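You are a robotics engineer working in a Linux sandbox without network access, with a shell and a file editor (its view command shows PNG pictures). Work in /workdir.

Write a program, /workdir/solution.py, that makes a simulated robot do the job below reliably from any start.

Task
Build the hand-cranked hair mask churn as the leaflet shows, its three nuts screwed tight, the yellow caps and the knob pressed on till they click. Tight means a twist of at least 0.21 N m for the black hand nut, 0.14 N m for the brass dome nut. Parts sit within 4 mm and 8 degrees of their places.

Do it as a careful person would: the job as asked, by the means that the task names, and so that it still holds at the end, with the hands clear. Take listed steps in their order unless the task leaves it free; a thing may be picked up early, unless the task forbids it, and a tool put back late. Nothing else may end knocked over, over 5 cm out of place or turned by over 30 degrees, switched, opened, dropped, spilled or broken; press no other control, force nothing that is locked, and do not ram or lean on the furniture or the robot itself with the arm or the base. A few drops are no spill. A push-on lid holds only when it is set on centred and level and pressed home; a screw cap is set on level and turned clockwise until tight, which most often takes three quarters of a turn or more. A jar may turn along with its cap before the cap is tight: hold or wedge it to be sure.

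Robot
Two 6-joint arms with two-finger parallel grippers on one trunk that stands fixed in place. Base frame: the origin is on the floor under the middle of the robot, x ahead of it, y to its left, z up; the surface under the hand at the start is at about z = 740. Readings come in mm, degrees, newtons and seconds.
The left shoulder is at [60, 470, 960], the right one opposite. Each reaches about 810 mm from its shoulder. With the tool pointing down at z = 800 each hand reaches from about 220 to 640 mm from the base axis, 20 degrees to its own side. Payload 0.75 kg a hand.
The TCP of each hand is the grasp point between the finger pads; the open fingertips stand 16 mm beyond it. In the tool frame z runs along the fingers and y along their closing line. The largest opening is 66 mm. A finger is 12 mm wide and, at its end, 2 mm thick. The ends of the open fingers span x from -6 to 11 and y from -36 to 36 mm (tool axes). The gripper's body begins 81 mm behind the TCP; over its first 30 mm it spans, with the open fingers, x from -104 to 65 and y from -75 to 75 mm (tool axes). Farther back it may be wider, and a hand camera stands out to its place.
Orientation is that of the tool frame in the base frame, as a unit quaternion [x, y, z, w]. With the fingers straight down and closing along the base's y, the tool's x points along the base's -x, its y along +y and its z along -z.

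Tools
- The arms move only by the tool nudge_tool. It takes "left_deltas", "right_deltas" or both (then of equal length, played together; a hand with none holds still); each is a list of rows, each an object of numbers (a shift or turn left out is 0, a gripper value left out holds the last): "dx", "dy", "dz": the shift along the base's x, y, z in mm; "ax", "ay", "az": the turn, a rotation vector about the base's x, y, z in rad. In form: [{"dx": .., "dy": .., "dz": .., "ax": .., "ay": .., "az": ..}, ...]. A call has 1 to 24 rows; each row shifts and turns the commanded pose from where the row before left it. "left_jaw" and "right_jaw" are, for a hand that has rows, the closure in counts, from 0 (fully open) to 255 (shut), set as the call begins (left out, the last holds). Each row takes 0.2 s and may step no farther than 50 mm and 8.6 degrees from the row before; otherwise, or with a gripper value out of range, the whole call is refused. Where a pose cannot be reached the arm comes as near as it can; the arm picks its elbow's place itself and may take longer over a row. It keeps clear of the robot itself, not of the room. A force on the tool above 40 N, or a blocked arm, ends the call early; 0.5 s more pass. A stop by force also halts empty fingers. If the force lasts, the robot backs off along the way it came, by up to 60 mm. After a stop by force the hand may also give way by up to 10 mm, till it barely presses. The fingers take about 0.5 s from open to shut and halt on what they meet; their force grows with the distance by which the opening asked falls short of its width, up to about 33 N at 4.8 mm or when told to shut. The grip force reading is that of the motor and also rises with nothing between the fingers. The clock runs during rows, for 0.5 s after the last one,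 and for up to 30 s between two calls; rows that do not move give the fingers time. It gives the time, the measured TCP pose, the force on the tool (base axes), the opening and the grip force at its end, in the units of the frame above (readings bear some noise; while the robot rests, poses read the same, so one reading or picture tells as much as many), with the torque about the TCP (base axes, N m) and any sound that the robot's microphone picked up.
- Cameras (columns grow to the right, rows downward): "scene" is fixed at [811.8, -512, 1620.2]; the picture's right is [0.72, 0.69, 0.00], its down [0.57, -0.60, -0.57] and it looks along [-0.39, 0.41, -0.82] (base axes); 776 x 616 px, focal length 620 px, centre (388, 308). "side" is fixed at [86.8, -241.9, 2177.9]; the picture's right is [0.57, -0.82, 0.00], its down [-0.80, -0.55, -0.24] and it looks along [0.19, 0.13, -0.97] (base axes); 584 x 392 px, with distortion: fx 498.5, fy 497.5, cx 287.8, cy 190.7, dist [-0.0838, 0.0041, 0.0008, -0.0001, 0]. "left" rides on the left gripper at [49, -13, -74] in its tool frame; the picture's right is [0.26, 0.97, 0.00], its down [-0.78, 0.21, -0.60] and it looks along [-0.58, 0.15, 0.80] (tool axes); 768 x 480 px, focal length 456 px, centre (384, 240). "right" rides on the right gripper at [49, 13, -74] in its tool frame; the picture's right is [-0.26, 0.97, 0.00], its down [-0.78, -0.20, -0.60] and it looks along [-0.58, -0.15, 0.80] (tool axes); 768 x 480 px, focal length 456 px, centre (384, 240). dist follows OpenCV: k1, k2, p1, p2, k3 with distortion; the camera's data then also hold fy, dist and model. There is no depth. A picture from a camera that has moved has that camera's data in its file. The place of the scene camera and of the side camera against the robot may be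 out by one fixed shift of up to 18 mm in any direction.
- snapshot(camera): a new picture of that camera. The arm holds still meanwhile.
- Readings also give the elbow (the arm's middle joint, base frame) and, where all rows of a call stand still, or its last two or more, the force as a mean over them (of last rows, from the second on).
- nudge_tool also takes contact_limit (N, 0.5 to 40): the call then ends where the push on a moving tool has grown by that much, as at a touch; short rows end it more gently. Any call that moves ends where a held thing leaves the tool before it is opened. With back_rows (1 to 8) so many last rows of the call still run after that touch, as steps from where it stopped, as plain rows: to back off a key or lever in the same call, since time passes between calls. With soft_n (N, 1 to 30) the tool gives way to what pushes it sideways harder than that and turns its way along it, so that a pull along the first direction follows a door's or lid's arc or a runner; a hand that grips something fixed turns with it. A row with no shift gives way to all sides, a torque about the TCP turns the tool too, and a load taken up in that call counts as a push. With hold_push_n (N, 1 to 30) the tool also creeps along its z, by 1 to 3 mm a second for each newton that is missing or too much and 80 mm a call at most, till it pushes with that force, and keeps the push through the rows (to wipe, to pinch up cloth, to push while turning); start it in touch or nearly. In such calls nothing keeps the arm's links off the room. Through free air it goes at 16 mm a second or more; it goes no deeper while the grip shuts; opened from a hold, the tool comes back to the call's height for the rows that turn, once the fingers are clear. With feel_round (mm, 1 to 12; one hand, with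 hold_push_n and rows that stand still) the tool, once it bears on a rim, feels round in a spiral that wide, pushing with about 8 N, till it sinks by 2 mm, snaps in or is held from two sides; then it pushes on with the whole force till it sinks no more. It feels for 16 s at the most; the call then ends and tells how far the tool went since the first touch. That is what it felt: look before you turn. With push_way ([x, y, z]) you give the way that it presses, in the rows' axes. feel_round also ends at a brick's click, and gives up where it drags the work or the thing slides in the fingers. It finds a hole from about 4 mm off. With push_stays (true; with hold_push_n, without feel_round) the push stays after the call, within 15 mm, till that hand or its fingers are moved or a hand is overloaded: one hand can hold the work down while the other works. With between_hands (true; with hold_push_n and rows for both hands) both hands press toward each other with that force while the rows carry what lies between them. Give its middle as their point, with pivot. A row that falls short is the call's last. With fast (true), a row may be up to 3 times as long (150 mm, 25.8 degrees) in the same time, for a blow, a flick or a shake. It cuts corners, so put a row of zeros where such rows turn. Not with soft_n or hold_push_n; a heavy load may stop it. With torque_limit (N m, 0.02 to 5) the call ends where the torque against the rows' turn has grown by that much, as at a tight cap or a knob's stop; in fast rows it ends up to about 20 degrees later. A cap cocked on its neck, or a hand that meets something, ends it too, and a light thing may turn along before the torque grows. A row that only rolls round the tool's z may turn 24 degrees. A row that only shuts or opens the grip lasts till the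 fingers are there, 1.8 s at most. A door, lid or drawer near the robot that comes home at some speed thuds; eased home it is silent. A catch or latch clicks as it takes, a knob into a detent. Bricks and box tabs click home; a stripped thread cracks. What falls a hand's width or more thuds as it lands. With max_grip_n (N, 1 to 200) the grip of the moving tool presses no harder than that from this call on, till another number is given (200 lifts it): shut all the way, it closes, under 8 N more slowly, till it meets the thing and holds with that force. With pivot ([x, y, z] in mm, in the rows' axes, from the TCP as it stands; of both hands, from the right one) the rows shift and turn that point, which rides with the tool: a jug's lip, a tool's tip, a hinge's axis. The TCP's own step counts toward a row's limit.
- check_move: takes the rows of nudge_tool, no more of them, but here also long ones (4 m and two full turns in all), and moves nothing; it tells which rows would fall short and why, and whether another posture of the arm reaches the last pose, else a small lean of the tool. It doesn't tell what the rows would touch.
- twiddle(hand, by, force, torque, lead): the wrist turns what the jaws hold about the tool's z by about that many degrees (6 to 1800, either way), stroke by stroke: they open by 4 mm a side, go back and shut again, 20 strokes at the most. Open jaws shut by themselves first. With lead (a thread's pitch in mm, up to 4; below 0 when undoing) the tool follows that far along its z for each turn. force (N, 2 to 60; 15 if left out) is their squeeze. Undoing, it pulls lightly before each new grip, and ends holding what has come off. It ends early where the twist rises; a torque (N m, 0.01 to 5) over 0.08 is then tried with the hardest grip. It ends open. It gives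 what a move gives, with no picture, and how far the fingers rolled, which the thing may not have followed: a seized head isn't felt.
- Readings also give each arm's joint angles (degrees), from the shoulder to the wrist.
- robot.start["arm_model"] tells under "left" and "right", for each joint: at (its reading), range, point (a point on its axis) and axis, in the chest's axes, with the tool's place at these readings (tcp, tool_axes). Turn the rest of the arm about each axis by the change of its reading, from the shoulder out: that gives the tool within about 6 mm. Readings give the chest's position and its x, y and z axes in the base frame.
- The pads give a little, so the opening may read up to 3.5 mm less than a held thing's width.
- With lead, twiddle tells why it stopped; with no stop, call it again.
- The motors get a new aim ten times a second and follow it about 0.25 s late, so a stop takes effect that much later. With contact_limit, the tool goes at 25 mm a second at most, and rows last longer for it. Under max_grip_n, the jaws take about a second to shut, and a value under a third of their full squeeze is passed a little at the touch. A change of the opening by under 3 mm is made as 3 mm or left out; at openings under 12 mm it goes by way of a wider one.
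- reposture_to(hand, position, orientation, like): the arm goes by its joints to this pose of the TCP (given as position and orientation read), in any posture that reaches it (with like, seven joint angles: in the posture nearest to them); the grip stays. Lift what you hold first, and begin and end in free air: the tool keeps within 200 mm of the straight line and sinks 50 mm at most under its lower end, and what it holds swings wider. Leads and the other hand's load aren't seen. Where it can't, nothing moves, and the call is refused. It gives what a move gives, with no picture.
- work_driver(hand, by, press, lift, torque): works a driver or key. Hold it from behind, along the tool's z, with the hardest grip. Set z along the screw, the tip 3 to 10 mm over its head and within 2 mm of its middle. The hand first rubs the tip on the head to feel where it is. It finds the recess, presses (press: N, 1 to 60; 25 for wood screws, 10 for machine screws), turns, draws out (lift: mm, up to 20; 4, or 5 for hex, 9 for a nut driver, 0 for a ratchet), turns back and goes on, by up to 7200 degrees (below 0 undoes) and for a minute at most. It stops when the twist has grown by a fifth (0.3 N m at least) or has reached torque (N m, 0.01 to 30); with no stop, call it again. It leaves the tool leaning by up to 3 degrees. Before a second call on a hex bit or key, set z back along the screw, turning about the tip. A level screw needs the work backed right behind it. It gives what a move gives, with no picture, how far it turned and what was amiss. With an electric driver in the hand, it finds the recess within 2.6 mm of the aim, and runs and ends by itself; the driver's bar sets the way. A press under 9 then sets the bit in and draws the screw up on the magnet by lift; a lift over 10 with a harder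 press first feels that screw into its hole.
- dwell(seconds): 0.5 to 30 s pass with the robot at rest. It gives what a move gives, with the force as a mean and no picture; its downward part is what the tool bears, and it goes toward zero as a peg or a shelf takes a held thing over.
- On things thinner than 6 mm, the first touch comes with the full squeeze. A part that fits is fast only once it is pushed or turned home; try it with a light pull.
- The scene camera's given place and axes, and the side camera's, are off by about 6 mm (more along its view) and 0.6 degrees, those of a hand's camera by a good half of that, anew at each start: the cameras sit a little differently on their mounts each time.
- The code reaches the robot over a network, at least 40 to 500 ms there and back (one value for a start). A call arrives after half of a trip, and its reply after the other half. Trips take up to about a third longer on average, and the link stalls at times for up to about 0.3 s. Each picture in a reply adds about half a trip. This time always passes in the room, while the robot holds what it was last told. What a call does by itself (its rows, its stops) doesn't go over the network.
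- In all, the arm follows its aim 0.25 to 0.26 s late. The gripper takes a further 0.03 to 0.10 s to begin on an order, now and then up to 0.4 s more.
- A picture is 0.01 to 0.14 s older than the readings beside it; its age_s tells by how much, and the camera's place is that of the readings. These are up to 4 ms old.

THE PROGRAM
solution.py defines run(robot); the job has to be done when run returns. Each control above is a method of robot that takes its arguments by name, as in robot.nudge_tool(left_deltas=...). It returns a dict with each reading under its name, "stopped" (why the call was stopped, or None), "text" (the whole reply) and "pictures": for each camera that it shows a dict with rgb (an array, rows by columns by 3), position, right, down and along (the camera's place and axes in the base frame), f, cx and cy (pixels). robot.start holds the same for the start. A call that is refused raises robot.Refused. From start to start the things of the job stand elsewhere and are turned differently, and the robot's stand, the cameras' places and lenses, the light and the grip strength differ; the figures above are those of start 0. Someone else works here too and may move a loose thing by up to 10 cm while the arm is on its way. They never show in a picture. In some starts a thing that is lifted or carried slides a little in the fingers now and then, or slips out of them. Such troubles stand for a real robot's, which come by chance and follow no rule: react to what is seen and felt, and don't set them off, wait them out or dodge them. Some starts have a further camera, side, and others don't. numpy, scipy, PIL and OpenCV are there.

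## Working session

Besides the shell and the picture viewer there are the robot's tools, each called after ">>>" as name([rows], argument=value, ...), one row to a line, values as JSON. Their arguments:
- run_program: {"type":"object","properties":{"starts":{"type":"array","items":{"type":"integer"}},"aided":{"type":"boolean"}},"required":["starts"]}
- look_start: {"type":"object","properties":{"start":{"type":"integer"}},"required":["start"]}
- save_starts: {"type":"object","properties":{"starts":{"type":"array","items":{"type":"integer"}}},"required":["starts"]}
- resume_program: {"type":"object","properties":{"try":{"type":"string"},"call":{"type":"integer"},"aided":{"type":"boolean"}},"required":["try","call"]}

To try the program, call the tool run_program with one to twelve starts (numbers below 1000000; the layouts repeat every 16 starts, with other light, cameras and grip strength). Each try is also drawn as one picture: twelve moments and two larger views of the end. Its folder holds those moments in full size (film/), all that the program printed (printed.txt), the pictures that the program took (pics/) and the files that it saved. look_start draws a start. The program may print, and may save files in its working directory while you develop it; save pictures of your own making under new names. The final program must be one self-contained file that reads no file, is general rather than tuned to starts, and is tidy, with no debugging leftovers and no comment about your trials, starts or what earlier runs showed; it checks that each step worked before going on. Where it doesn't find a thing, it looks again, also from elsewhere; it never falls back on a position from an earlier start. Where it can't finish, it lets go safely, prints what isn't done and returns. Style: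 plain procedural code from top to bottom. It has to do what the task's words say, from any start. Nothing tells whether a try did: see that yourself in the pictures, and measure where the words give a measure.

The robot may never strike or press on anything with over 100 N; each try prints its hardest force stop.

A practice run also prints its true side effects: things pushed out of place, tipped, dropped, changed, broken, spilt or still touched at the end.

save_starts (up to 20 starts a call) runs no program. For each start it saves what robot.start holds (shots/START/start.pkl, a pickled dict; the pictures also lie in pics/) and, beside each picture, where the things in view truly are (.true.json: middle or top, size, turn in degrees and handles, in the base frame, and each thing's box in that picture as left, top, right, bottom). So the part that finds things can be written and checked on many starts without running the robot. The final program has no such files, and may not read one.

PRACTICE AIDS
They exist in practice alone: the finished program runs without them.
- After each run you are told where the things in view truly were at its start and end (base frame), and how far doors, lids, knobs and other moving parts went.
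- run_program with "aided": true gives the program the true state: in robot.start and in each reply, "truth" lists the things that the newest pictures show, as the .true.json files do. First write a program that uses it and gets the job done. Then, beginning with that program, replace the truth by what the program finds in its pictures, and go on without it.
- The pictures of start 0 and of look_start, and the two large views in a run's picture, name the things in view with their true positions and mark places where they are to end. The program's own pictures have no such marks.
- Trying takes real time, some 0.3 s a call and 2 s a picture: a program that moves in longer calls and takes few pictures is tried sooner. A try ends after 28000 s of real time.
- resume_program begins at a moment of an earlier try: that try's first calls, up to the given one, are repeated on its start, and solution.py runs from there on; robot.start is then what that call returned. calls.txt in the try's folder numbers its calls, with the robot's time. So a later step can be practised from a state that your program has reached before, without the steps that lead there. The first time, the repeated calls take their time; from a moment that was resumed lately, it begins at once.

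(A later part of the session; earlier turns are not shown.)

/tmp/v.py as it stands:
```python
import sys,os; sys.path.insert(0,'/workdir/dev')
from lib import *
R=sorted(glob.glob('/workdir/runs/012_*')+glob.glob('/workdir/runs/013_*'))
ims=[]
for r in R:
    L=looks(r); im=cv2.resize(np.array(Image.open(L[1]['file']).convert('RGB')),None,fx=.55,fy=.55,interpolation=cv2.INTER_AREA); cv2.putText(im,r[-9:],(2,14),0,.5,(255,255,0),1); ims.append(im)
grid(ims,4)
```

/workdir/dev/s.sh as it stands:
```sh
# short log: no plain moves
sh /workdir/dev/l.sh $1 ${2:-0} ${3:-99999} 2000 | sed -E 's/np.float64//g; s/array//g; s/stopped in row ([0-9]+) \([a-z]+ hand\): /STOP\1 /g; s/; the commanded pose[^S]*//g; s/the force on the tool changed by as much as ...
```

>>> run_program(starts=[5,12], aided=true)

```text
start 5: the program ran to its end; ended at 2566 s after 1375 calls; force stops 0; side effects: none; picture: runs/033_start5/film.png
truly, at the start (base frame, mm): churn base middle [493.0, 10.0, 808.0], turned -90.0 degrees; enamel pot middle [550.0, 232.0, 783.0], turned -90.0 degrees; pivot bar middle [577.0, 434.0, 765.0], turned -58.0 degrees; wire paddle middle [417.0, 180.0, 800.0], turned 151.0 degrees; black sleeve middle [408.0, 360.0, 789.0], turned -90.0 degrees; brass bush middle [288.0, 216.0, 751.0], turned 172.0 degrees; small gear middle [512.0, -416.0, 746.0], turned 15.0 degrees; wire paddle middle [475.0, 369.0, 800.0], turned 96.0 degrees; black sleeve middle [343.0, 360.0, 789.0], turned -90.0 degrees; brass bush middle [306.0, 283.0, 755.0], turned -168.0 degrees; small gear middle [605.0, -369.0, 754.0], turned -176.0 degrees; green bridge middle [353.0, 10.0, 791.0], turned -90.0 degrees; steel collar middle [493.0, -244.0, 752.0],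 turned -144.0 degrees; big gear middle [558.0, -195.0, 770.0], turned -90.0 degrees; crank arm middle [451.0, -182.0, 761.0], turned -163.0 degrees; yellow shaft cap middle [357.0, -373.0, 755.0], turned 115.0 degrees
truly, at the end (base frame, mm): churn base middle [461.0, -73.0, 808.0], turned -94.0 degrees; enamel pot middle [464.0, -49.0, 801.0], turned -154.0 degrees; pivot bar middle [464.0, -48.0, 790.0], turned -94.0 degrees; wire paddle middle [463.0, -68.0, 834.0], turned 85.0 degrees; black sleeve middle [454.0, -178.0, 807.0], turned -169.0 degrees; brass bush middle [465.0, -29.0, 856.0], turned -80.0 degrees; small gear middle [465.0, -28.0, 870.0], turned -92.0 degrees; wire paddle middle [465.0, -28.0, 834.0], turned -3.0 degrees; black sleeve middle [468.0, 32.0, 807.0], turned -156.0 degrees; brass bush middle [463.0, -68.0, 856.0], turned 50.0 degrees; small gear middle [463.0, -68.0, 870.0], turned 179.0 degrees; green bridge middle [462.0, -73.0, 883.0], turned -94.0 degrees; steel collar middle [459.0, -117.0, 860.0], turned -142.0 degrees; big gear middle [458.0, -117.0, 886.0], turned 85.0 degrees; crank arm middle [438.0, -116.0, 911.0], turned 175.0 degrees; yellow shaft cap middle [465.0, -28.0, 883.0], turned 54.0 degrees
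837 Trouble: the crank is not where it was.
855 found crank 0.63 [483.5 -36.5 761.1] tilt 0 was [ 453.4 -179.5  761.1]
927 Trouble: the dome nut is not where it was.
939 found dome nut 0.83 [ 464.7 -307.9  756.3] tilt 0 was [ 453.1 -326.   756.3]
1065 Trouble: the knob is not where it was.
1078 found knob 0.8 [ 411.8 -317.5  758.9] tilt 90 was [ 397.3 -337.3  758.6]
1155 Trouble: the knob does not go into its place.
1248 Trouble: the knob does not go into its place.
1335 Trouble: the knob does not go into its place.
1375 The churn is built.

start 12: the program ran to its end; ended at 2247 s after 1187 calls; force stops 0; side effects: none; picture: runs/033_start12/film.png
truly, at the start (base frame, mm): churn base middle [493.0, 10.0, 808.0], turned -90.0 degrees; enamel pot middle [550.0, 232.0, 783.0], turned -90.0 degrees; pivot bar middle [350.0, 438.0, 765.0], turned 47.0 degrees; wire paddle middle [396.0, 193.0, 800.0], turned -40.0 degrees; black sleeve middle [408.0, 360.0, 789.0], turned -90.0 degrees; brass bush middle [288.0, 180.0, 751.0], turned -64.0 degrees; small gear middle [438.0, -417.0, 746.0], turned 47.0 degrees; wire paddle middle [483.0, 387.0, 800.0], turned -40.0 degrees; black sleeve middle [343.0, 360.0, 789.0], turned -90.0 degrees; brass bush middle [577.0, 336.0, 755.0], turned 56.0 degrees; small gear middle [461.0, -325.0, 754.0], turned -14.0 degrees; green bridge middle [353.0, 10.0, 791.0], turned -90.0 degrees; steel collar middle [470.0, -180.0, 752.0], turned -90.0 degrees; big gear middle [558.0, -195.0, 770.0], turned -90.0 degrees; crank arm middle [399.0, -213.0, 761.0], turned -105.0 degrees; yellow shaft cap middle [500.0, -423.0, 747.0], turned -131.0 degrees
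truly, at the end (base frame, mm): churn base middle [455.0, -82.0, 808.0], turned -92.0 degrees; enamel pot middle [457.0, -58.0, 801.0], turned -151.0 degrees; pivot bar middle [456.0, -58.0, 790.0], turned 87.0 degrees; wire paddle middle [456.0, -78.0, 834.0], turned -1.0 degrees; black sleeve middle [451.0, -188.0, 807.0], turned -151.0 degrees; brass bush middle [457.0, -38.0, 856.0], turned 39.0 degrees; small gear middle [457.0, -38.0, 870.0], turned -92.0 degrees; wire paddle middle [457.0, -38.0, 834.0], turned -92.0 degrees; black sleeve middle [459.0, 23.0, 807.0], turned -90.0 degrees; brass bush middle [456.0, -78.0, 856.0], turned 53.0 degrees; small gear middle [456.0, -78.0, 870.0], turned -2.0 degrees; green bridge middle [455.0, -82.0, 883.0], turned -92.0 degrees; steel collar middle [454.0, -127.0, 860.0], turned -122.0 degrees; big gear middle [454.0, -127.0, 886.0], turned 89.0 degrees; crank arm middle [433.0, -127.0, 910.0], turned 179.0 degrees; yellow shaft cap middle [457.0, -38.0, 883.0], turned -162.0 degrees
886 Trouble: the right hand has no clear way.
956 Trouble: the crank does not sit in its place.
1120 Trouble: the churn is not where it was.
1187 The churn is built.
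```

View /workdir/runs/033_start5/film.png

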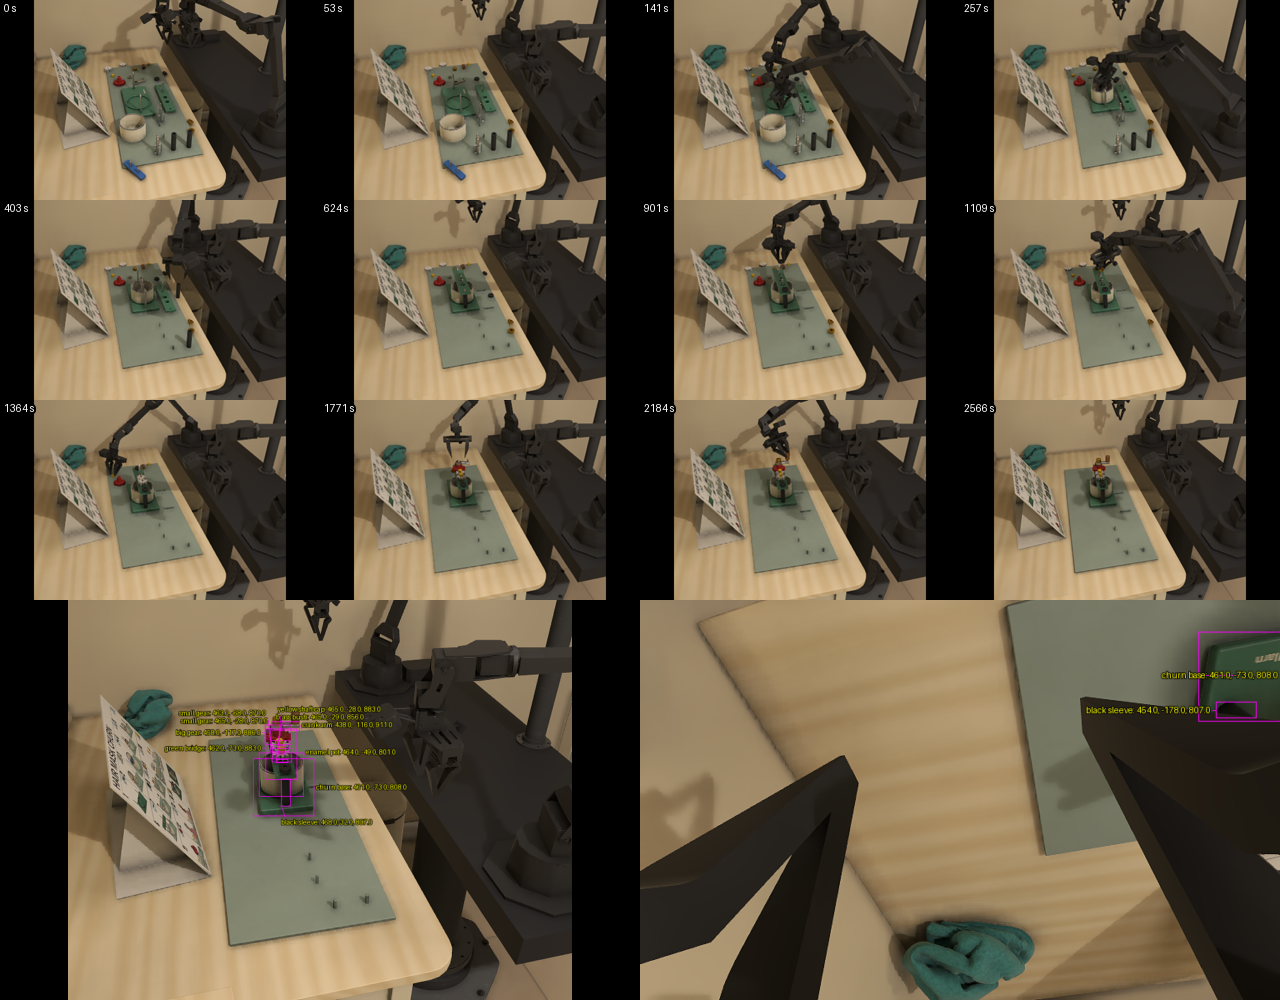

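```bash
cd /workdir; ls runs/033_start5/film; grep -E "DONE|PRINT|slid|heard" runs/033_start5/log.txt | sed -E 's/nudge_tool.*heard/heard/' | cut -c1-150; echo; grep -E "DONE|PRINT|slid|heard" runs/033_start12/log.txt | sed -E 's/nudge_tool.*heard/heard/' | cut -c1-150
```

```text
00_0s.png
01_53s.png
02_141s.png
03_257s.png
04_403s.png
05_624s.png
06_901s.png
07_1109s.png
08_1364s.png
09_1771s.png
10_2184s.png
11_2566s.png
69 slid [494.   12.3 748.1] [466.  -23.7 748.1] [465.3 -25.3 747.8] 576 597
94 DONE 0 pot t=206 06:28
126 DONE 1 bar t=262 06:29
157 DONE 2 paddle t=314 06:30
183 DONE 3 paddle t=357 06:31
235 DONE 4 sleeve t=445 06:33
276 DONE 5 sleeve t=519 06:35
308 DONE 6 bridge t=580 06:37
455 DONE 7 nut t=846 06:44
553 DONE 8 nut t=1026 06:50
582 DONE 9 collar t=1073 06:52
615 DONE 10 bush t=1137 06:53
640 DONE 11 bush t=1180 06:54
670 DONE 12 gear t=1241 06:56
722 DONE 13 gear t=1346 06:58
745   heard: snap
750 DONE 14 cap t=1397 06:59
774   heard: snap
779 DONE 15 cap t=1459 07:01
810 DONE 16 big gear t=1520 07:03
834 slid [465.3 -25.4 747.7] [505.3 142.6 747.7] [505.9 142.7 748.1] 620 601
837 PRINT Trouble: the crank is not where it was.
898 DONE 17 crank t=1711 07:08
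924 slid [506.  143.2 747.3] [462.  -76.8 747.3] [461.5 -70.9 747.2] 610 564
927 PRINT Trouble: the dome nut is not where it was.
1062 DONE 18 dome nut t=2016 07:22
1065 PRINT Trouble: the knob is not where it was.
1155 PRINT Trouble: the knob does not go into its place.
1248 PRINT Trouble: the knob does not go into its place.
1335 PRINT Trouble: the knob does not go into its place.
1366   heard: snap
1374 DONE 19 knob t=2560 07:41
1375 PRINT The churn is built.

69 slid [497.2  11.2 748.1] [465.2 -32.8 748.1] [465.8 -33.9 747.6] 582 592
94 DONE 0 pot t=208 06:28
135 DONE 1 bar t=290 06:29
168 DONE 2 paddle t=352 06:31
200 DONE 3 paddle t=405 06:32
255 DONE 4 sleeve t=500 06:35
294 DONE 5 sleeve t=568 06:36
408 DONE 6 bridge t=766 06:41
534 DONE 7 nut t=1007 06:47
630 DONE 8 nut t=1190 06:53
661 DONE 9 collar t=1242 06:55
695 DONE 10 bush t=1302 06:56
726 DONE 11 bush t=1352 06:57
753 DONE 12 gear t=1406 06:59
814 DONE 13 gear t=1521 07:02
841   heard: snap
847 DONE 14 cap t=1587 07:04
870   heard: snap
875 DONE 15 cap t=1642 07:05
886 PRINT Trouble: the right hand has no clear way.
927 DONE 16 big gear t=1736 07:08
956 PRINT Trouble: the crank does not sit in its place.
982 DONE 17 crank t=1834 07:10
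1005 slid [463.3 -34.6 748.1] [463.3 -78.6 748.1] [462.6 -80.  748.3] 613 559
1109 DONE 18 dome nut t=2071 07:21
1120 PRINT Trouble: the churn is not where it was.
1179   heard: snap
1185 DONE 19 knob t=2238 07:26
1187 PRINT The churn is built.
```

```bash
cd /workdir; cat dev/v.py dev/l.sh; sh dev/s.sh 033_start5 805 930 170
```

```text
# usage: v.py run [call numbers or a-b] : sheet of overlays
import sys,glob; from PIL import Image; import numpy as np
d=glob.glob(f'/workdir/runs/{sys.argv[1]}*')[0]; fs=sorted(glob.glob(d+'/v*.jpg')); num=lambda f:int(f[-8:-4]); out=[]
for a in sys.argv[2:]:
    lo,hi=(map(int,a.split('-')) if '-' in a else (int(a),int(a))); out+=[f for f in fs if lo<=num(f)<=hi]
out=out or fs; cols=1 if len(out)==1 else 2 if len(out)<=4 else 3; w=768 if cols<3 else 600
ims=[np.array(Image.open(f).resize((w,w*5//8),Image.LANCZOS)) for f in out[:12]]; ims+=[ims[0]*0]*(-len(ims)%cols)
Image.fromarray(np.vstack([np.hstack(ims[i:i+cols]) for i in range(0,len(ims),cols)])).save('/tmp/a.png')
sed -E 's/nudge_tool //; s/_deltas//g; s/\x27//g; s/ +/ /g' /workdir/runs/$1*/log.txt | awk -v a=${2:-0} -v b=${3:-99999} '$1>=a && $1<=b' | cut -c1-${4:-230}
805 lower 0.5 True [ 0.6 -0.5 1.5] [-0.3 0.4 1.6]
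810 churn True ((0.7), 897) [-0.2 0.2 -0.6] [-0. 0.1 -0. ] z -0.3
810 part big gear True 0.81 [0.8 0.4 0.5] [ 0.3 -0.3 -0.1] at [-44.6 -0.8 116.5] tool [-35.7 -1.3 65. ]
810 part big gear True 0.79 [0.7 0.8 0.1] [ 0.3 -0.3 0. ] at [-44.2 -0.7 116.1] tool [-36.1 -1.4 65.5]
810 verify big gear 0.79 mine [-43.9 -0.6 138.1] yaw 0.2 tilt 0.4 true [-44. -0.8 138. ] yaw -180.0 tilt 0 z [116. 160.]
810 DONE 16 big gear t=1520 07:03
810 plan crank [465.3 -25.4] inf []
810 plan crank [505.3 142.6] 3.8 [(right, (0.5), tilt, 10, ([361.1, 0. , 748. ])), (left, (0.3), tilt, 15, ([497.6, 98.3, 897.7]))]
812 churn True ((0.64), 781) [-0.4 0.4 -0.4] [ 0.2 0. -0. ] z -0.7
817 churn True ((0.68), 653) [ 0.4 -0.1 0.2] [-0.2 -0.1 0.3] z -0.5
821 {left: 1, right: 1, max_grip_n: 200, left_jaw: 255, right_jaw: 255} t=1549 l p=[463.6 77.9 873.9] F=[-5.8 4.5 0.3] w=28.5 g=32.8 r p=[ 457.2 -132.7 872.3] F=[-0.5 1.5
822 {left: 24, right: 24} t=1554 l p=[486.8 154.7 873.6] F=[ 8. -9.3 -7.2] w=28.8 g=32.9 r p=[472.8 -55.4 872.7] F=[ -7.3 -10.4 -2. ] w=28.8 g=32.8 
823 {left: 24, right: 24} t=1560 l p=[514.2 233.5 873.6] F=[ 8.6 -7.6 -9.1] w=28.8 g=32.8 r p=[489.6 24.3 873.2] F=[-10.6 -16.4 -0.5] w=28.5 g=33.4 
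824 {left: 3, right: 3} t=1561 l p=[518.6 244.3 875.4] F=[ -4.9 0.1 -16.2] w=28.8 g=32.6 r p=[484. 36.1 873.2] F=[-4.4 -9. -3.6] w=28.5 g=33.0 
825 {left: 3, right: 3} t=1562 l p=[520.6 243.8 875.9] F=[-10. 1.6 -11.9] w=28.8 g=33.1 r p=[483.9 36.2 873.2] F=[ 7.7 6.3 -9.4] w=28.5 g=32.5 
826 {left: 2, right: 2} t=1563 l p=[521.5 244.6 873.9] F=[-0.6 0.2 4. ] w=28.8 g=32.6 r p=[484. 37. 873.3] F=[ 9.5 11.4 -7. ] w=28.5 g=33.1 
831 churn True ((0.61), 827) [-0.2 -0.8 -0.1] [ 0.1 0. -0.2] z -0.7
834 churn True ((0.65), 647) [-0.2 0.3 0.8] [-0.1 -0.1 -0.1] z 0.1
834 slid [465.3 -25.4 747.7] [505.3 142.6 747.7] [505.9 142.7 748.1] 620 601
834 plan crank [505.9 142.7] 3.8 [(right, (0.5), tilt, 10, ([361.1, 0. , 748. ])), (left, (0.3), tilt, 15, ([498.2, 98.5, 898.2]))]
837 part crank False 0.71 [0. 0. 0.] [0. 0. 0.] at [-317.8 -18.7 -0.4] tool [48.6 2.5 55.5]
837 PRINT Trouble: the crank is not where it was.
855 found crank 0.63 [483.5 -36.5 761.1] tilt 0 was [ 453.4 -179.5 761.1]
855 plan crank [505.9 142.7] 5.1 [(right, (1.8), tilt, 20, ([361.1, 0. , 748. ])), (left, (0.3), tilt, 15, ([498.2, 98.5, 898.2]))]
858 part crank True 0.72 [-0.1 -0.2 0.4] [ 0.2 -0. 0. ] at [-173.1 -25.1 0.2] tool [54.8 10.9 48.9]
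862 {right: 1, max_grip_n: 200, right_jaw: 255} t=1650 r p=[500.3 -30.2 767. ] F=[-4. -4.2 2.2] w=29.8 g=33.1 
865 grip True ((0.73), 272) [-0.7 -0.1 0.1] [-0.5 -0.4 -0.5]
867 hover 9 [-0.6 0.2 9.7]
868 lower -1 True [-1.1 0.3 0.2] [-2. -5.1 3.1]
876 part crank True 0.73 [-0.5 0.4 0.9] [-0.3 -0.5 0.3] at [-164.5 118.5 0.9] tool [ 50.3 -10.8 57.2]
880 {left: 1, max_grip_n: 200, left_jaw: 255} t=1686 l p=[361.1 -3.3 769.5] F=[-0.3 0.8 4.7] w=29.8 g=32.6 
883 grip True ((0.8), 249) [-0.5 -0. -0.1] [ 0. 0.1 -0.7]
883 churn True ((0.74), 165) [ 0.4 1.1 -0.1] [ 0. 0.1 -0.1] z 0.0
883 part big gear True 0.73 [ 0. -0.5 0. ] [-0.3 0. 0.1] at [-44.7 -0.8 116.1] tool [-40.6 13.5 92.8]
885 hover 29 [ 0.4 0.6 26.4]
886 grip True ((0.81), 249) [ 0.1 -0. -0.1] [ 0.1 0. -0. ]
886 churn True ((0.67), 348) [-0.1 -0.4 -0.1] [-0. 0. 0.1] z -0.1
886 aimed crank left [ 0.6 0.2 26.6] mine [-44.8 19.4 189.5] yaw 89.6 tilt 0.6 true [-44.6 19.3 189. ] yaw -91.0 tilt 1 z [175. 203.] | host mine [-44.3 -0.7 138.1] yaw 0
888 lower 15 True [ 0.1 0.4 15.4] [ 0.1 -0.1 1.6]
889 lower 13 True [ 0.5 0.1 12.5] [-2.4 2.1 1.2]
891 lower 4 True [ 0.5 -0.8 1.5] [-0.2 -1.7 2.2]
891 lower 4 True [ 0.5 -0.8 1.5] [-0.2 -1.7 2.2]
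891 lower 0.5 True [ 0.5 -0.8 1.5] [-0.2 -1.7 2.2]
896 churn True ((0.69), 662) [-0.1 -0.2 -0.1] [ 0.1 0. -0.1] z -0.2
896 part crank True 0.46 [-4.1 2.9 4.8] [-0.3 0.2 -1.4] at [-42.8 4.5 154.8] tool [ 50. -10.7 52.8]
898 churn True ((0.7), 481) [-0.1 0.1 -0.5] [-0.1 0.1 0.1] z -0.7
898 part crank True 0.47 [0.1 0.5 0.5] [-0. -0.4 -1.8] at [-44.4 -0. 150.5] tool [ 41.7 -27.5 59.1]
898 part crank True 0.47 [ 0.2 0.1 -0. ] [-0.1 0.1 -0.5] at [-44.9 -0.2 150. ] tool [ 42.6 -27.4 59.3]
898 verify crank 0.47 mine [-43.6 18.8 163. ] yaw 86.1 tilt 0.1 true [-43.7 20.4 162. ] yaw -91.0 tilt 7 z [144. 179.]
898 DONE 17 crank t=1711 07:08
898 plan dome nut [506. 143.2] inf []
898 plan dome nut [462. -76.8] 1.0 [(right, (1.0), tilt, 0, ([ 462.1, -121.8, 907.3]))]
900 churn True ((0.65), 721) [ 0.1 -0.1 0.5] [ 0.1 0. -0. ] z -0.1
906 churn True ((0.7), 830) [-0.2 -0.4 -0.1] [-0.1 -0. -0.1] z -0.3
910 {left: 1, right: 1, max_grip_n: 200, left_jaw: 255, right_jaw: 255} t=1739 l p=[519.4 246.8 874. ] F=[ 1.1 -0.9 2.3] w=28.5 g=33.2 r p=[483.1 35.6 873.7] F=[1.7 0.7 9
911 {left: 24, right: 24} t=1744 l p=[496.5 169.7 875.4] F=[-7.1 8. -4.6] w=27.9 g=33.1 r p=[459.8 -41.4 873.8] F=[ 9.9 13.1 -6.5] w=27.9 g=32.7 
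912 {left: 24, right: 24} t=1750 l p=[475.5 80.1 875.7] F=[-5.1 9.5 -3.2] w=27.9 g=32.9 r p=[ 448.2 -132.8 873.6] F=[ 7.4 10.5 -8.7] w=27.9 g=32.9 
913 {left: 13, right: 13} t=1753 l p=[466.5 39. 875.9] F=[-6.6 9.4 -3.5] w=27.6 g=33.1 r p=[ 444.2 -174. 874. ] F=[ 8.7 10.1 -8.8] w=27.9 g=33.2 
914 {left: 4, right: 4} t=1754 l p=[462.1 34.2 876.4] F=[ 8.2 -1.9 -10.8] w=27.6 g=33.2 r p=[ 447.2 -179.7 873.8] F=[-9.4 2.1 -3.6] w=27.9 g=32.9 
915 {left: 4, right: 4} t=1756 l p=[461. 33.6 876.1] F=[ 2.7 4. -12.8] w=27.6 g=32.9 r p=[ 449.8 -180.5 874. ] F=[-13.9 -0.1 -0.8] w=27.9 g=33.2 
916 {left: 2, right: 2} t=1757 l p=[460.9 33.7 875.8] F=[-3.3 4.1 -0.1] w=27.9 g=33.5 r p=[ 449.9 -180.5 873.7] F=[-1.7 -2.1 6.3] w=27.9 g=33.1 
921 churn True ((0.68), 761) [1. 0.6 0.5] [ 0.1 -0.2 -0.3] z 0.2
924 churn True ((0.68), 908) [-0.9 -0.1 -1. ] [-0.2 0.3 -0.1] z -0.8
924 slid [506. 143.2 747.3] [462. -76.8 747.3] [461.5 -70.9 747.2] 610 564
924 plan dome nut [461.5 -70.9] 1.2 [(right, (1.2), tilt, 0, ([ 459.7, -115.2, 907.4]))]
927 part dome nut False 0.89 [0. 0. 0.] [0. 0. 0.] at [-255.2 -5.3 -0.4] tool [-9.4 -2. 35.6]
927 PRINT Trouble: the dome nut is not where it was.
```

```bash
cd /workdir; python3 dev/v.py 033_start5 780-840; ls runs/033_start5/v0[78]*.jpg | tr '\n' ' ' | sed 's/runs.033_start5.//g'
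```

```text
v0706.jpg v0711.jpg v0713.jpg v0722.jpg v0727.jpg v0735.jpg v0740.jpg v0750.jpg v0754.jpg v0763.jpg v0770.jpg v0779.jpg v0783.jpg v0793.jpg v0796.jpg v0810.jpg v0812.jpg v0817.jpg v0831.jpg v0834.jpg v0837.jpg v0858.jpg v0865.jpg v0876.jpg v0883.jpg v0886.jpg v0896.jpg v0898.jpg 
```

View /tmp/a.png

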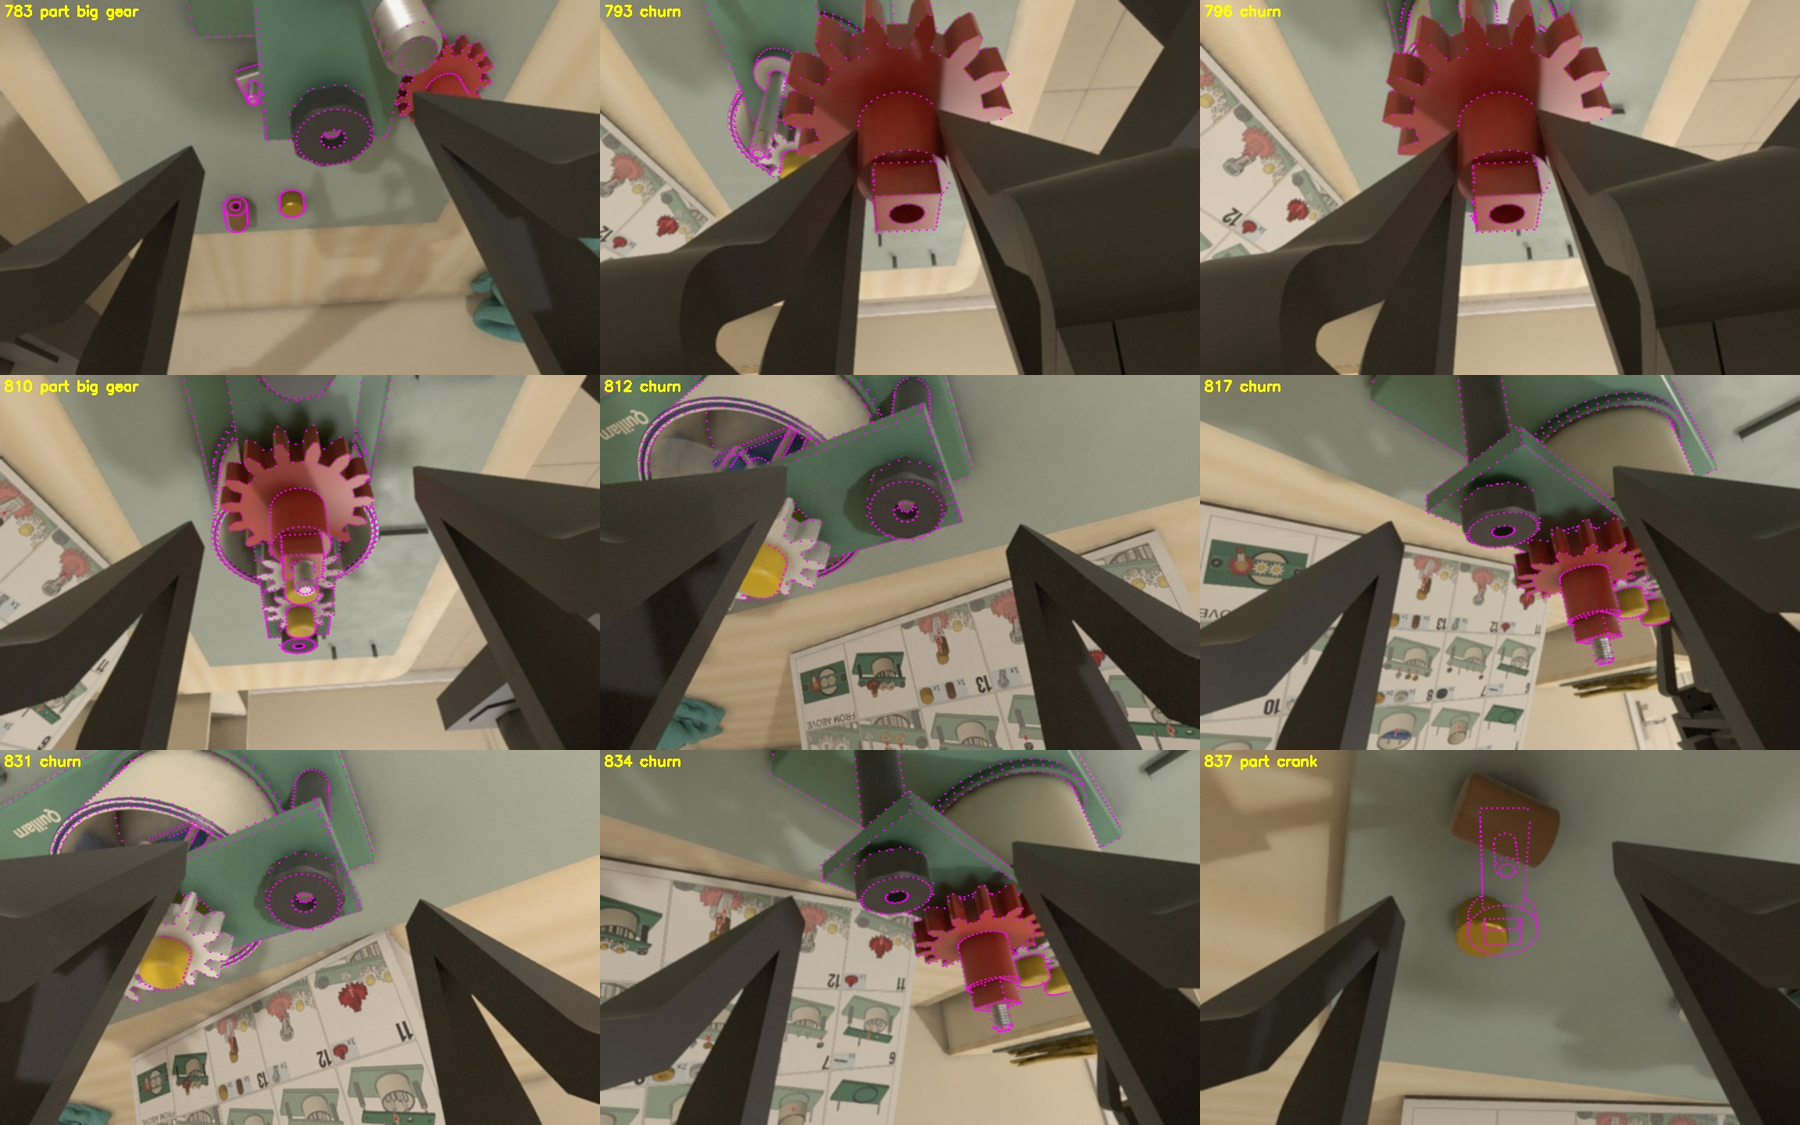

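```bash
cd /workdir; sh dev/s.sh 033_start5 52 69 200; sh dev/s.sh 033_start5 1078 1122 230;  sh dev/s.sh 033_start5 1336 1375 230
```

```text
55 churn True ((0.68), 400) [ 0. -0.8 0.4] [-0.1 0.1 -0.1] z 0.3
59 {left: 1, right: 1, max_grip_n: 200, left_jaw: 255, right_jaw: 255} t=148 l p=[491.7 114.3 803.1] F=[-3.7 2.7 0.4] w=7.4 g=32.9 r p=[493.1 -92.3 804.2] F=[-1.7 -1.5 4.6] w=7.4 g=32.9 
60 {left: 16, right: 16} t=151 l p=[461.2 80.3 803.6] F=[-6.3 5.7 -5.1] w=7.4 g=33.6 r p=[ 461.3 -125.7 804.4] F=[ 7.4 7.8 -8.5] w=7.4 g=33.0 
61 {left: 3, right: 3} t=152 l p=[464.7 77. 809.3] F=[ -3.5 2.4 -10.2] w=7.4 g=33.5 r p=[ 464.6 -129.5 806.4] F=[-1.9 -1.7 -8.8] w=7.4 g=32.9 
62 {left: 2, right: 2} t=153 l p=[464. 77.3 803.3] F=[-0.5 0.1 2.6] w=7.8 g=32.9 r p=[ 464.2 -129. 804.4] F=[-2.1 -1.1 3.1] w=7.8 g=32.5 
67 churn True ((0.67), 520) [-0.1 0.5 -0.4] [ 0. -0.1 0.1] z -0.1
69 churn True ((0.68), 427) [-0.5 -0.5 -0.1] [-0.1 0.2 -0. ] z -0.2
69 slid [494. 12.3 748.1] [466. -23.7 748.1] [465.3 -25.3 747.8] 576 597
69 plan pot [465.3 -25.3] 0.6 [(left, (0.6), tilt, 20, ([465.3, -0.3, 765.8]))]
1078 found knob 0.8 [ 411.8 -317.5 758.9] tilt 90 was [ 397.3 -337.3 758.6]
1078 plan knob [462.7 -72.4] 4.4 [(right, (4.4), tilt, 50, ([ 414.8, -113.8, 907.8]))]
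1081 part knob True 0.88 [-0.7 -0.7 -0.5] [-0.5 0. 0. ] at [-232.8 34.3 10. ] tool [-18.5 24.4 27.3]
1085 {right: 1, max_grip_n: 200, right_jaw: 255} t=2067 r p=[ 402.8 -327.3 762.1] F=[-3.5 -0.1 1.5] w=20.8 g=33.6 
1089 grip True ((0.86), 87) [ 0.2 -0.2 0.2] [ 0. -0.1 -0.3]
1089 churn True ((0.55), 172) [0.1 0.6 0.4] [ 0.2 -0. 0. ] z 0.1
1089 part crank False 0.47 [0. 0. 0.] [0. 0. 0.] at [-44.9 -0.2 150. ] tool [68.3 35.9 59.2]
1091 hover 24 [ 0.4 -0.2 24.1]
1092 grip True ((0.9), 87) [-0. 0.1 0. ] [-0.1 -0. 0.5]
1092 churn True ((0.5), 240) [ 0.5 -0.5 -0.7] [-0. -0. -0.] z -0.6
1093 hover 24 [ 0.6 -0.3 24.2]
1094 grip True ((0.91), 87) [-0. -0. 0.] [-0. -0.1 0.1]
1094 churn True ((0.5), 246) [-0.1 0.2 0.2] [ 0. -0. 0.] z -0.4
1094 aimed knob right [ 0.4 -0.2 24. ] mine [-41.5 45.2 200. ] yaw 86.5 tilt 0.2 | host mine [-43.6 18.8 163. ] yaw 86.1 tilt 0.1 true [-49.4 18.6 163. ] yaw -79.0 tilt 3 z [148. 177.] | cam [-82.9 -55.6 39.3]
1097 lower 10 False [ 0.6 -1.6 13.5] [-0.4 -0.4 9.2]
1101 grip True ((0.8), 87) [-0. -0.1 -0. ] [ 0. 0.5 -0.1]
1101 churn True ((0.62), 205) [-0.6 0.2 -0.2] [-0. 0. 0.] z -0.6
1101 part crank False 0.47 [0. 0. 0.] [0. 0. 0.] at [-44.9 -0.2 150. ] tool [67.9 37. 60.9]
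1105 hover 24 [-0. -0.4 23.3]
1106 grip True ((0.89), 87) [-0. -0. 0.1] [-0. 0. 0.]
1106 churn True ((0.5), 247) [ 0.5 -0.1 -0.1] [-0. -0. -0.] z -0.7
1106 aimed knob right [ 0.4 -0.5 23.3] mine [-41.2 45.1 199.3] yaw 86.5 tilt 0.2 | host mine [-43.6 18.8 163. ] yaw 86.1 tilt 0.1 true [-48.4 18.7 162. ] yaw -80.0 tilt 3 z [148. 177.] | cam [-83.4 -55.9 38.1]
1109 lower 10 False [ 0.7 -1.8 13.5] [ 4.3 0.9 11. ]
1112 grip True ((0.81), 87) [ 0.1 -0. -0.1] [ 0. 0.6 -0.2]
1112 churn True ((0.58), 185) [-0.7 -0.3 0.1] [-0. 0.1 0.2] z -0.5
1112 part crank False 0.47 [0. 0. 0.] [0. 0. 0.] at [-44.9 -0.2 150. ] tool [69.9 36.5 59.2]
1116 hover 24 [ 0.7 0.2 24.2]
1117 grip True ((0.88), 87) [ 0.2 0.1 -0.4] [-0.1 0.5 0.5]
1117 churn True ((0.5), 239) [ 0.2 0.1 -0. ] [0. 0. 0.] z -0.6
1120 hover 24 [-0.3 0.1 23.7]
1121 grip True ((0.9), 87) [-0. -0. 0.1] [ 0. 0. -0.2]
1121 churn True ((0.51), 237) [0.3 0.3 0.4] [ 0. -0. 0.] z -0.2
1121 aimed knob right [-0.1 0.3 23.2] mine [-42. 46. 199.3] yaw 86.6 tilt 0.4 | host mine [-43.6 18.8 163. ] yaw 86.1 tilt 0.1 true [-48.4 18.7 162. ] yaw -81.0 tilt 3 z [148. 177.] | cam [-83.5 -56. 36.2]
1339 grip True ((0.79), 69) [-0. 0.1 -0. ] [-0.2 0.2 0.3]
1340 hover 9 [-0.8 -0.5 10. ]
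1342 lower -1 False [-0.3 -0.5 2.7] [-3. -1.3 12.8]
1348 plan knob [463. -71.2] 1.0 [(right, (1.0), tilt, 5, ([ 415. , -112.6, 907.3]))]
1350 part knob True 0.89 [-0.1 0.5 -0.3] [-0.3 0. -0. ] at [-66.2 112.4 0.4] tool [-7.1 27.3 60.8]
1354 {right: 1, max_grip_n: 200, right_jaw: 255} t=2533 r p=[ 344.1 -128.3 774.5] F=[-0.7 0.9 4.3] w=20.5 g=33.3 
1358 grip True ((0.89), 62) [ 1. -0. -0.4] [-0.2 0.2 0.1]
1358 churn True ((0.65), 773) [-0. -0.2 0.6] [ 0.1 -0.1 0.1] z -0.2
1358 part crank True 0.47 [-0.2 0.1 0. ] [-0.1 -0.1 -3.3] at [-44.3 -0.3 150.9] tool [ 68.8 -13. 76.9]
1361 hover 24 [ 0.2 0.5 24.7]
1362 grip True ((0.97), 61) [-0.1 0.1 0.1] [-0.1 -0.1 0.1]
1362 churn True ((0.65), 694) [ 0. -0.2 0.2] [-0. -0. 0.] z -0.0
1362 aimed knob right [ 0.5 0.3 24.4] mine [-39.8 47.1 199.4] yaw 24.5 tilt 2.5 | host mine [-42.5 19.2 163.1] yaw 84.5 tilt 2.4 true [-41.4 19.2 163. ] yaw -98.0 tilt 3 z [148. 177.] | cam [-39.6 48.9 98.2]
1364 lower 10 True [ 0.3 -0.3 7.7] [-1.1 -2.2 0.8]
1365 lower 0.5 True [ 0.6 -0.4 0. ] [0.7 2. 4.1]
1366 {right: 10} t=2553 r p=[ 414.1 -110.6 927.2] F=[ 5. 4. 23.6] w=20.1 g=33.4 heard: snap
1366 bear 24 [-42.9 46.6 152.2] [ 5. 4. 23.6]
1369 shifted [ 0.5 -0.4 -1.3]
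1374 churn True ((0.62), 1187) [ 0.1 0.2 -0.2] [-0. -0. 0.1] z -0.3
1374 part knob True 0.87 [-0.6 1.8 -1.4] [-0.7 -1.3 0. ] at [-43.2 45.7 158.6] tool [-6. 15. 49.1]
1374 part knob True 0.66 [-2.1 1.1 -0. ] [-0. -0. 0.] at [-44. 47.1 160. ] tool [-5. 14.1 47.6]
1374 verify knob 0.66 mine [-44. 47.2 176. ] yaw 30.0 tilt 0.0
1374 DONE 19 knob t=2560 07:41
1375 PRINT The churn is built.
```

```bash
cd /workdir; python3 dev/v.py 033_start5 1062-1104 1350-1375
```

```text
(no output)
```

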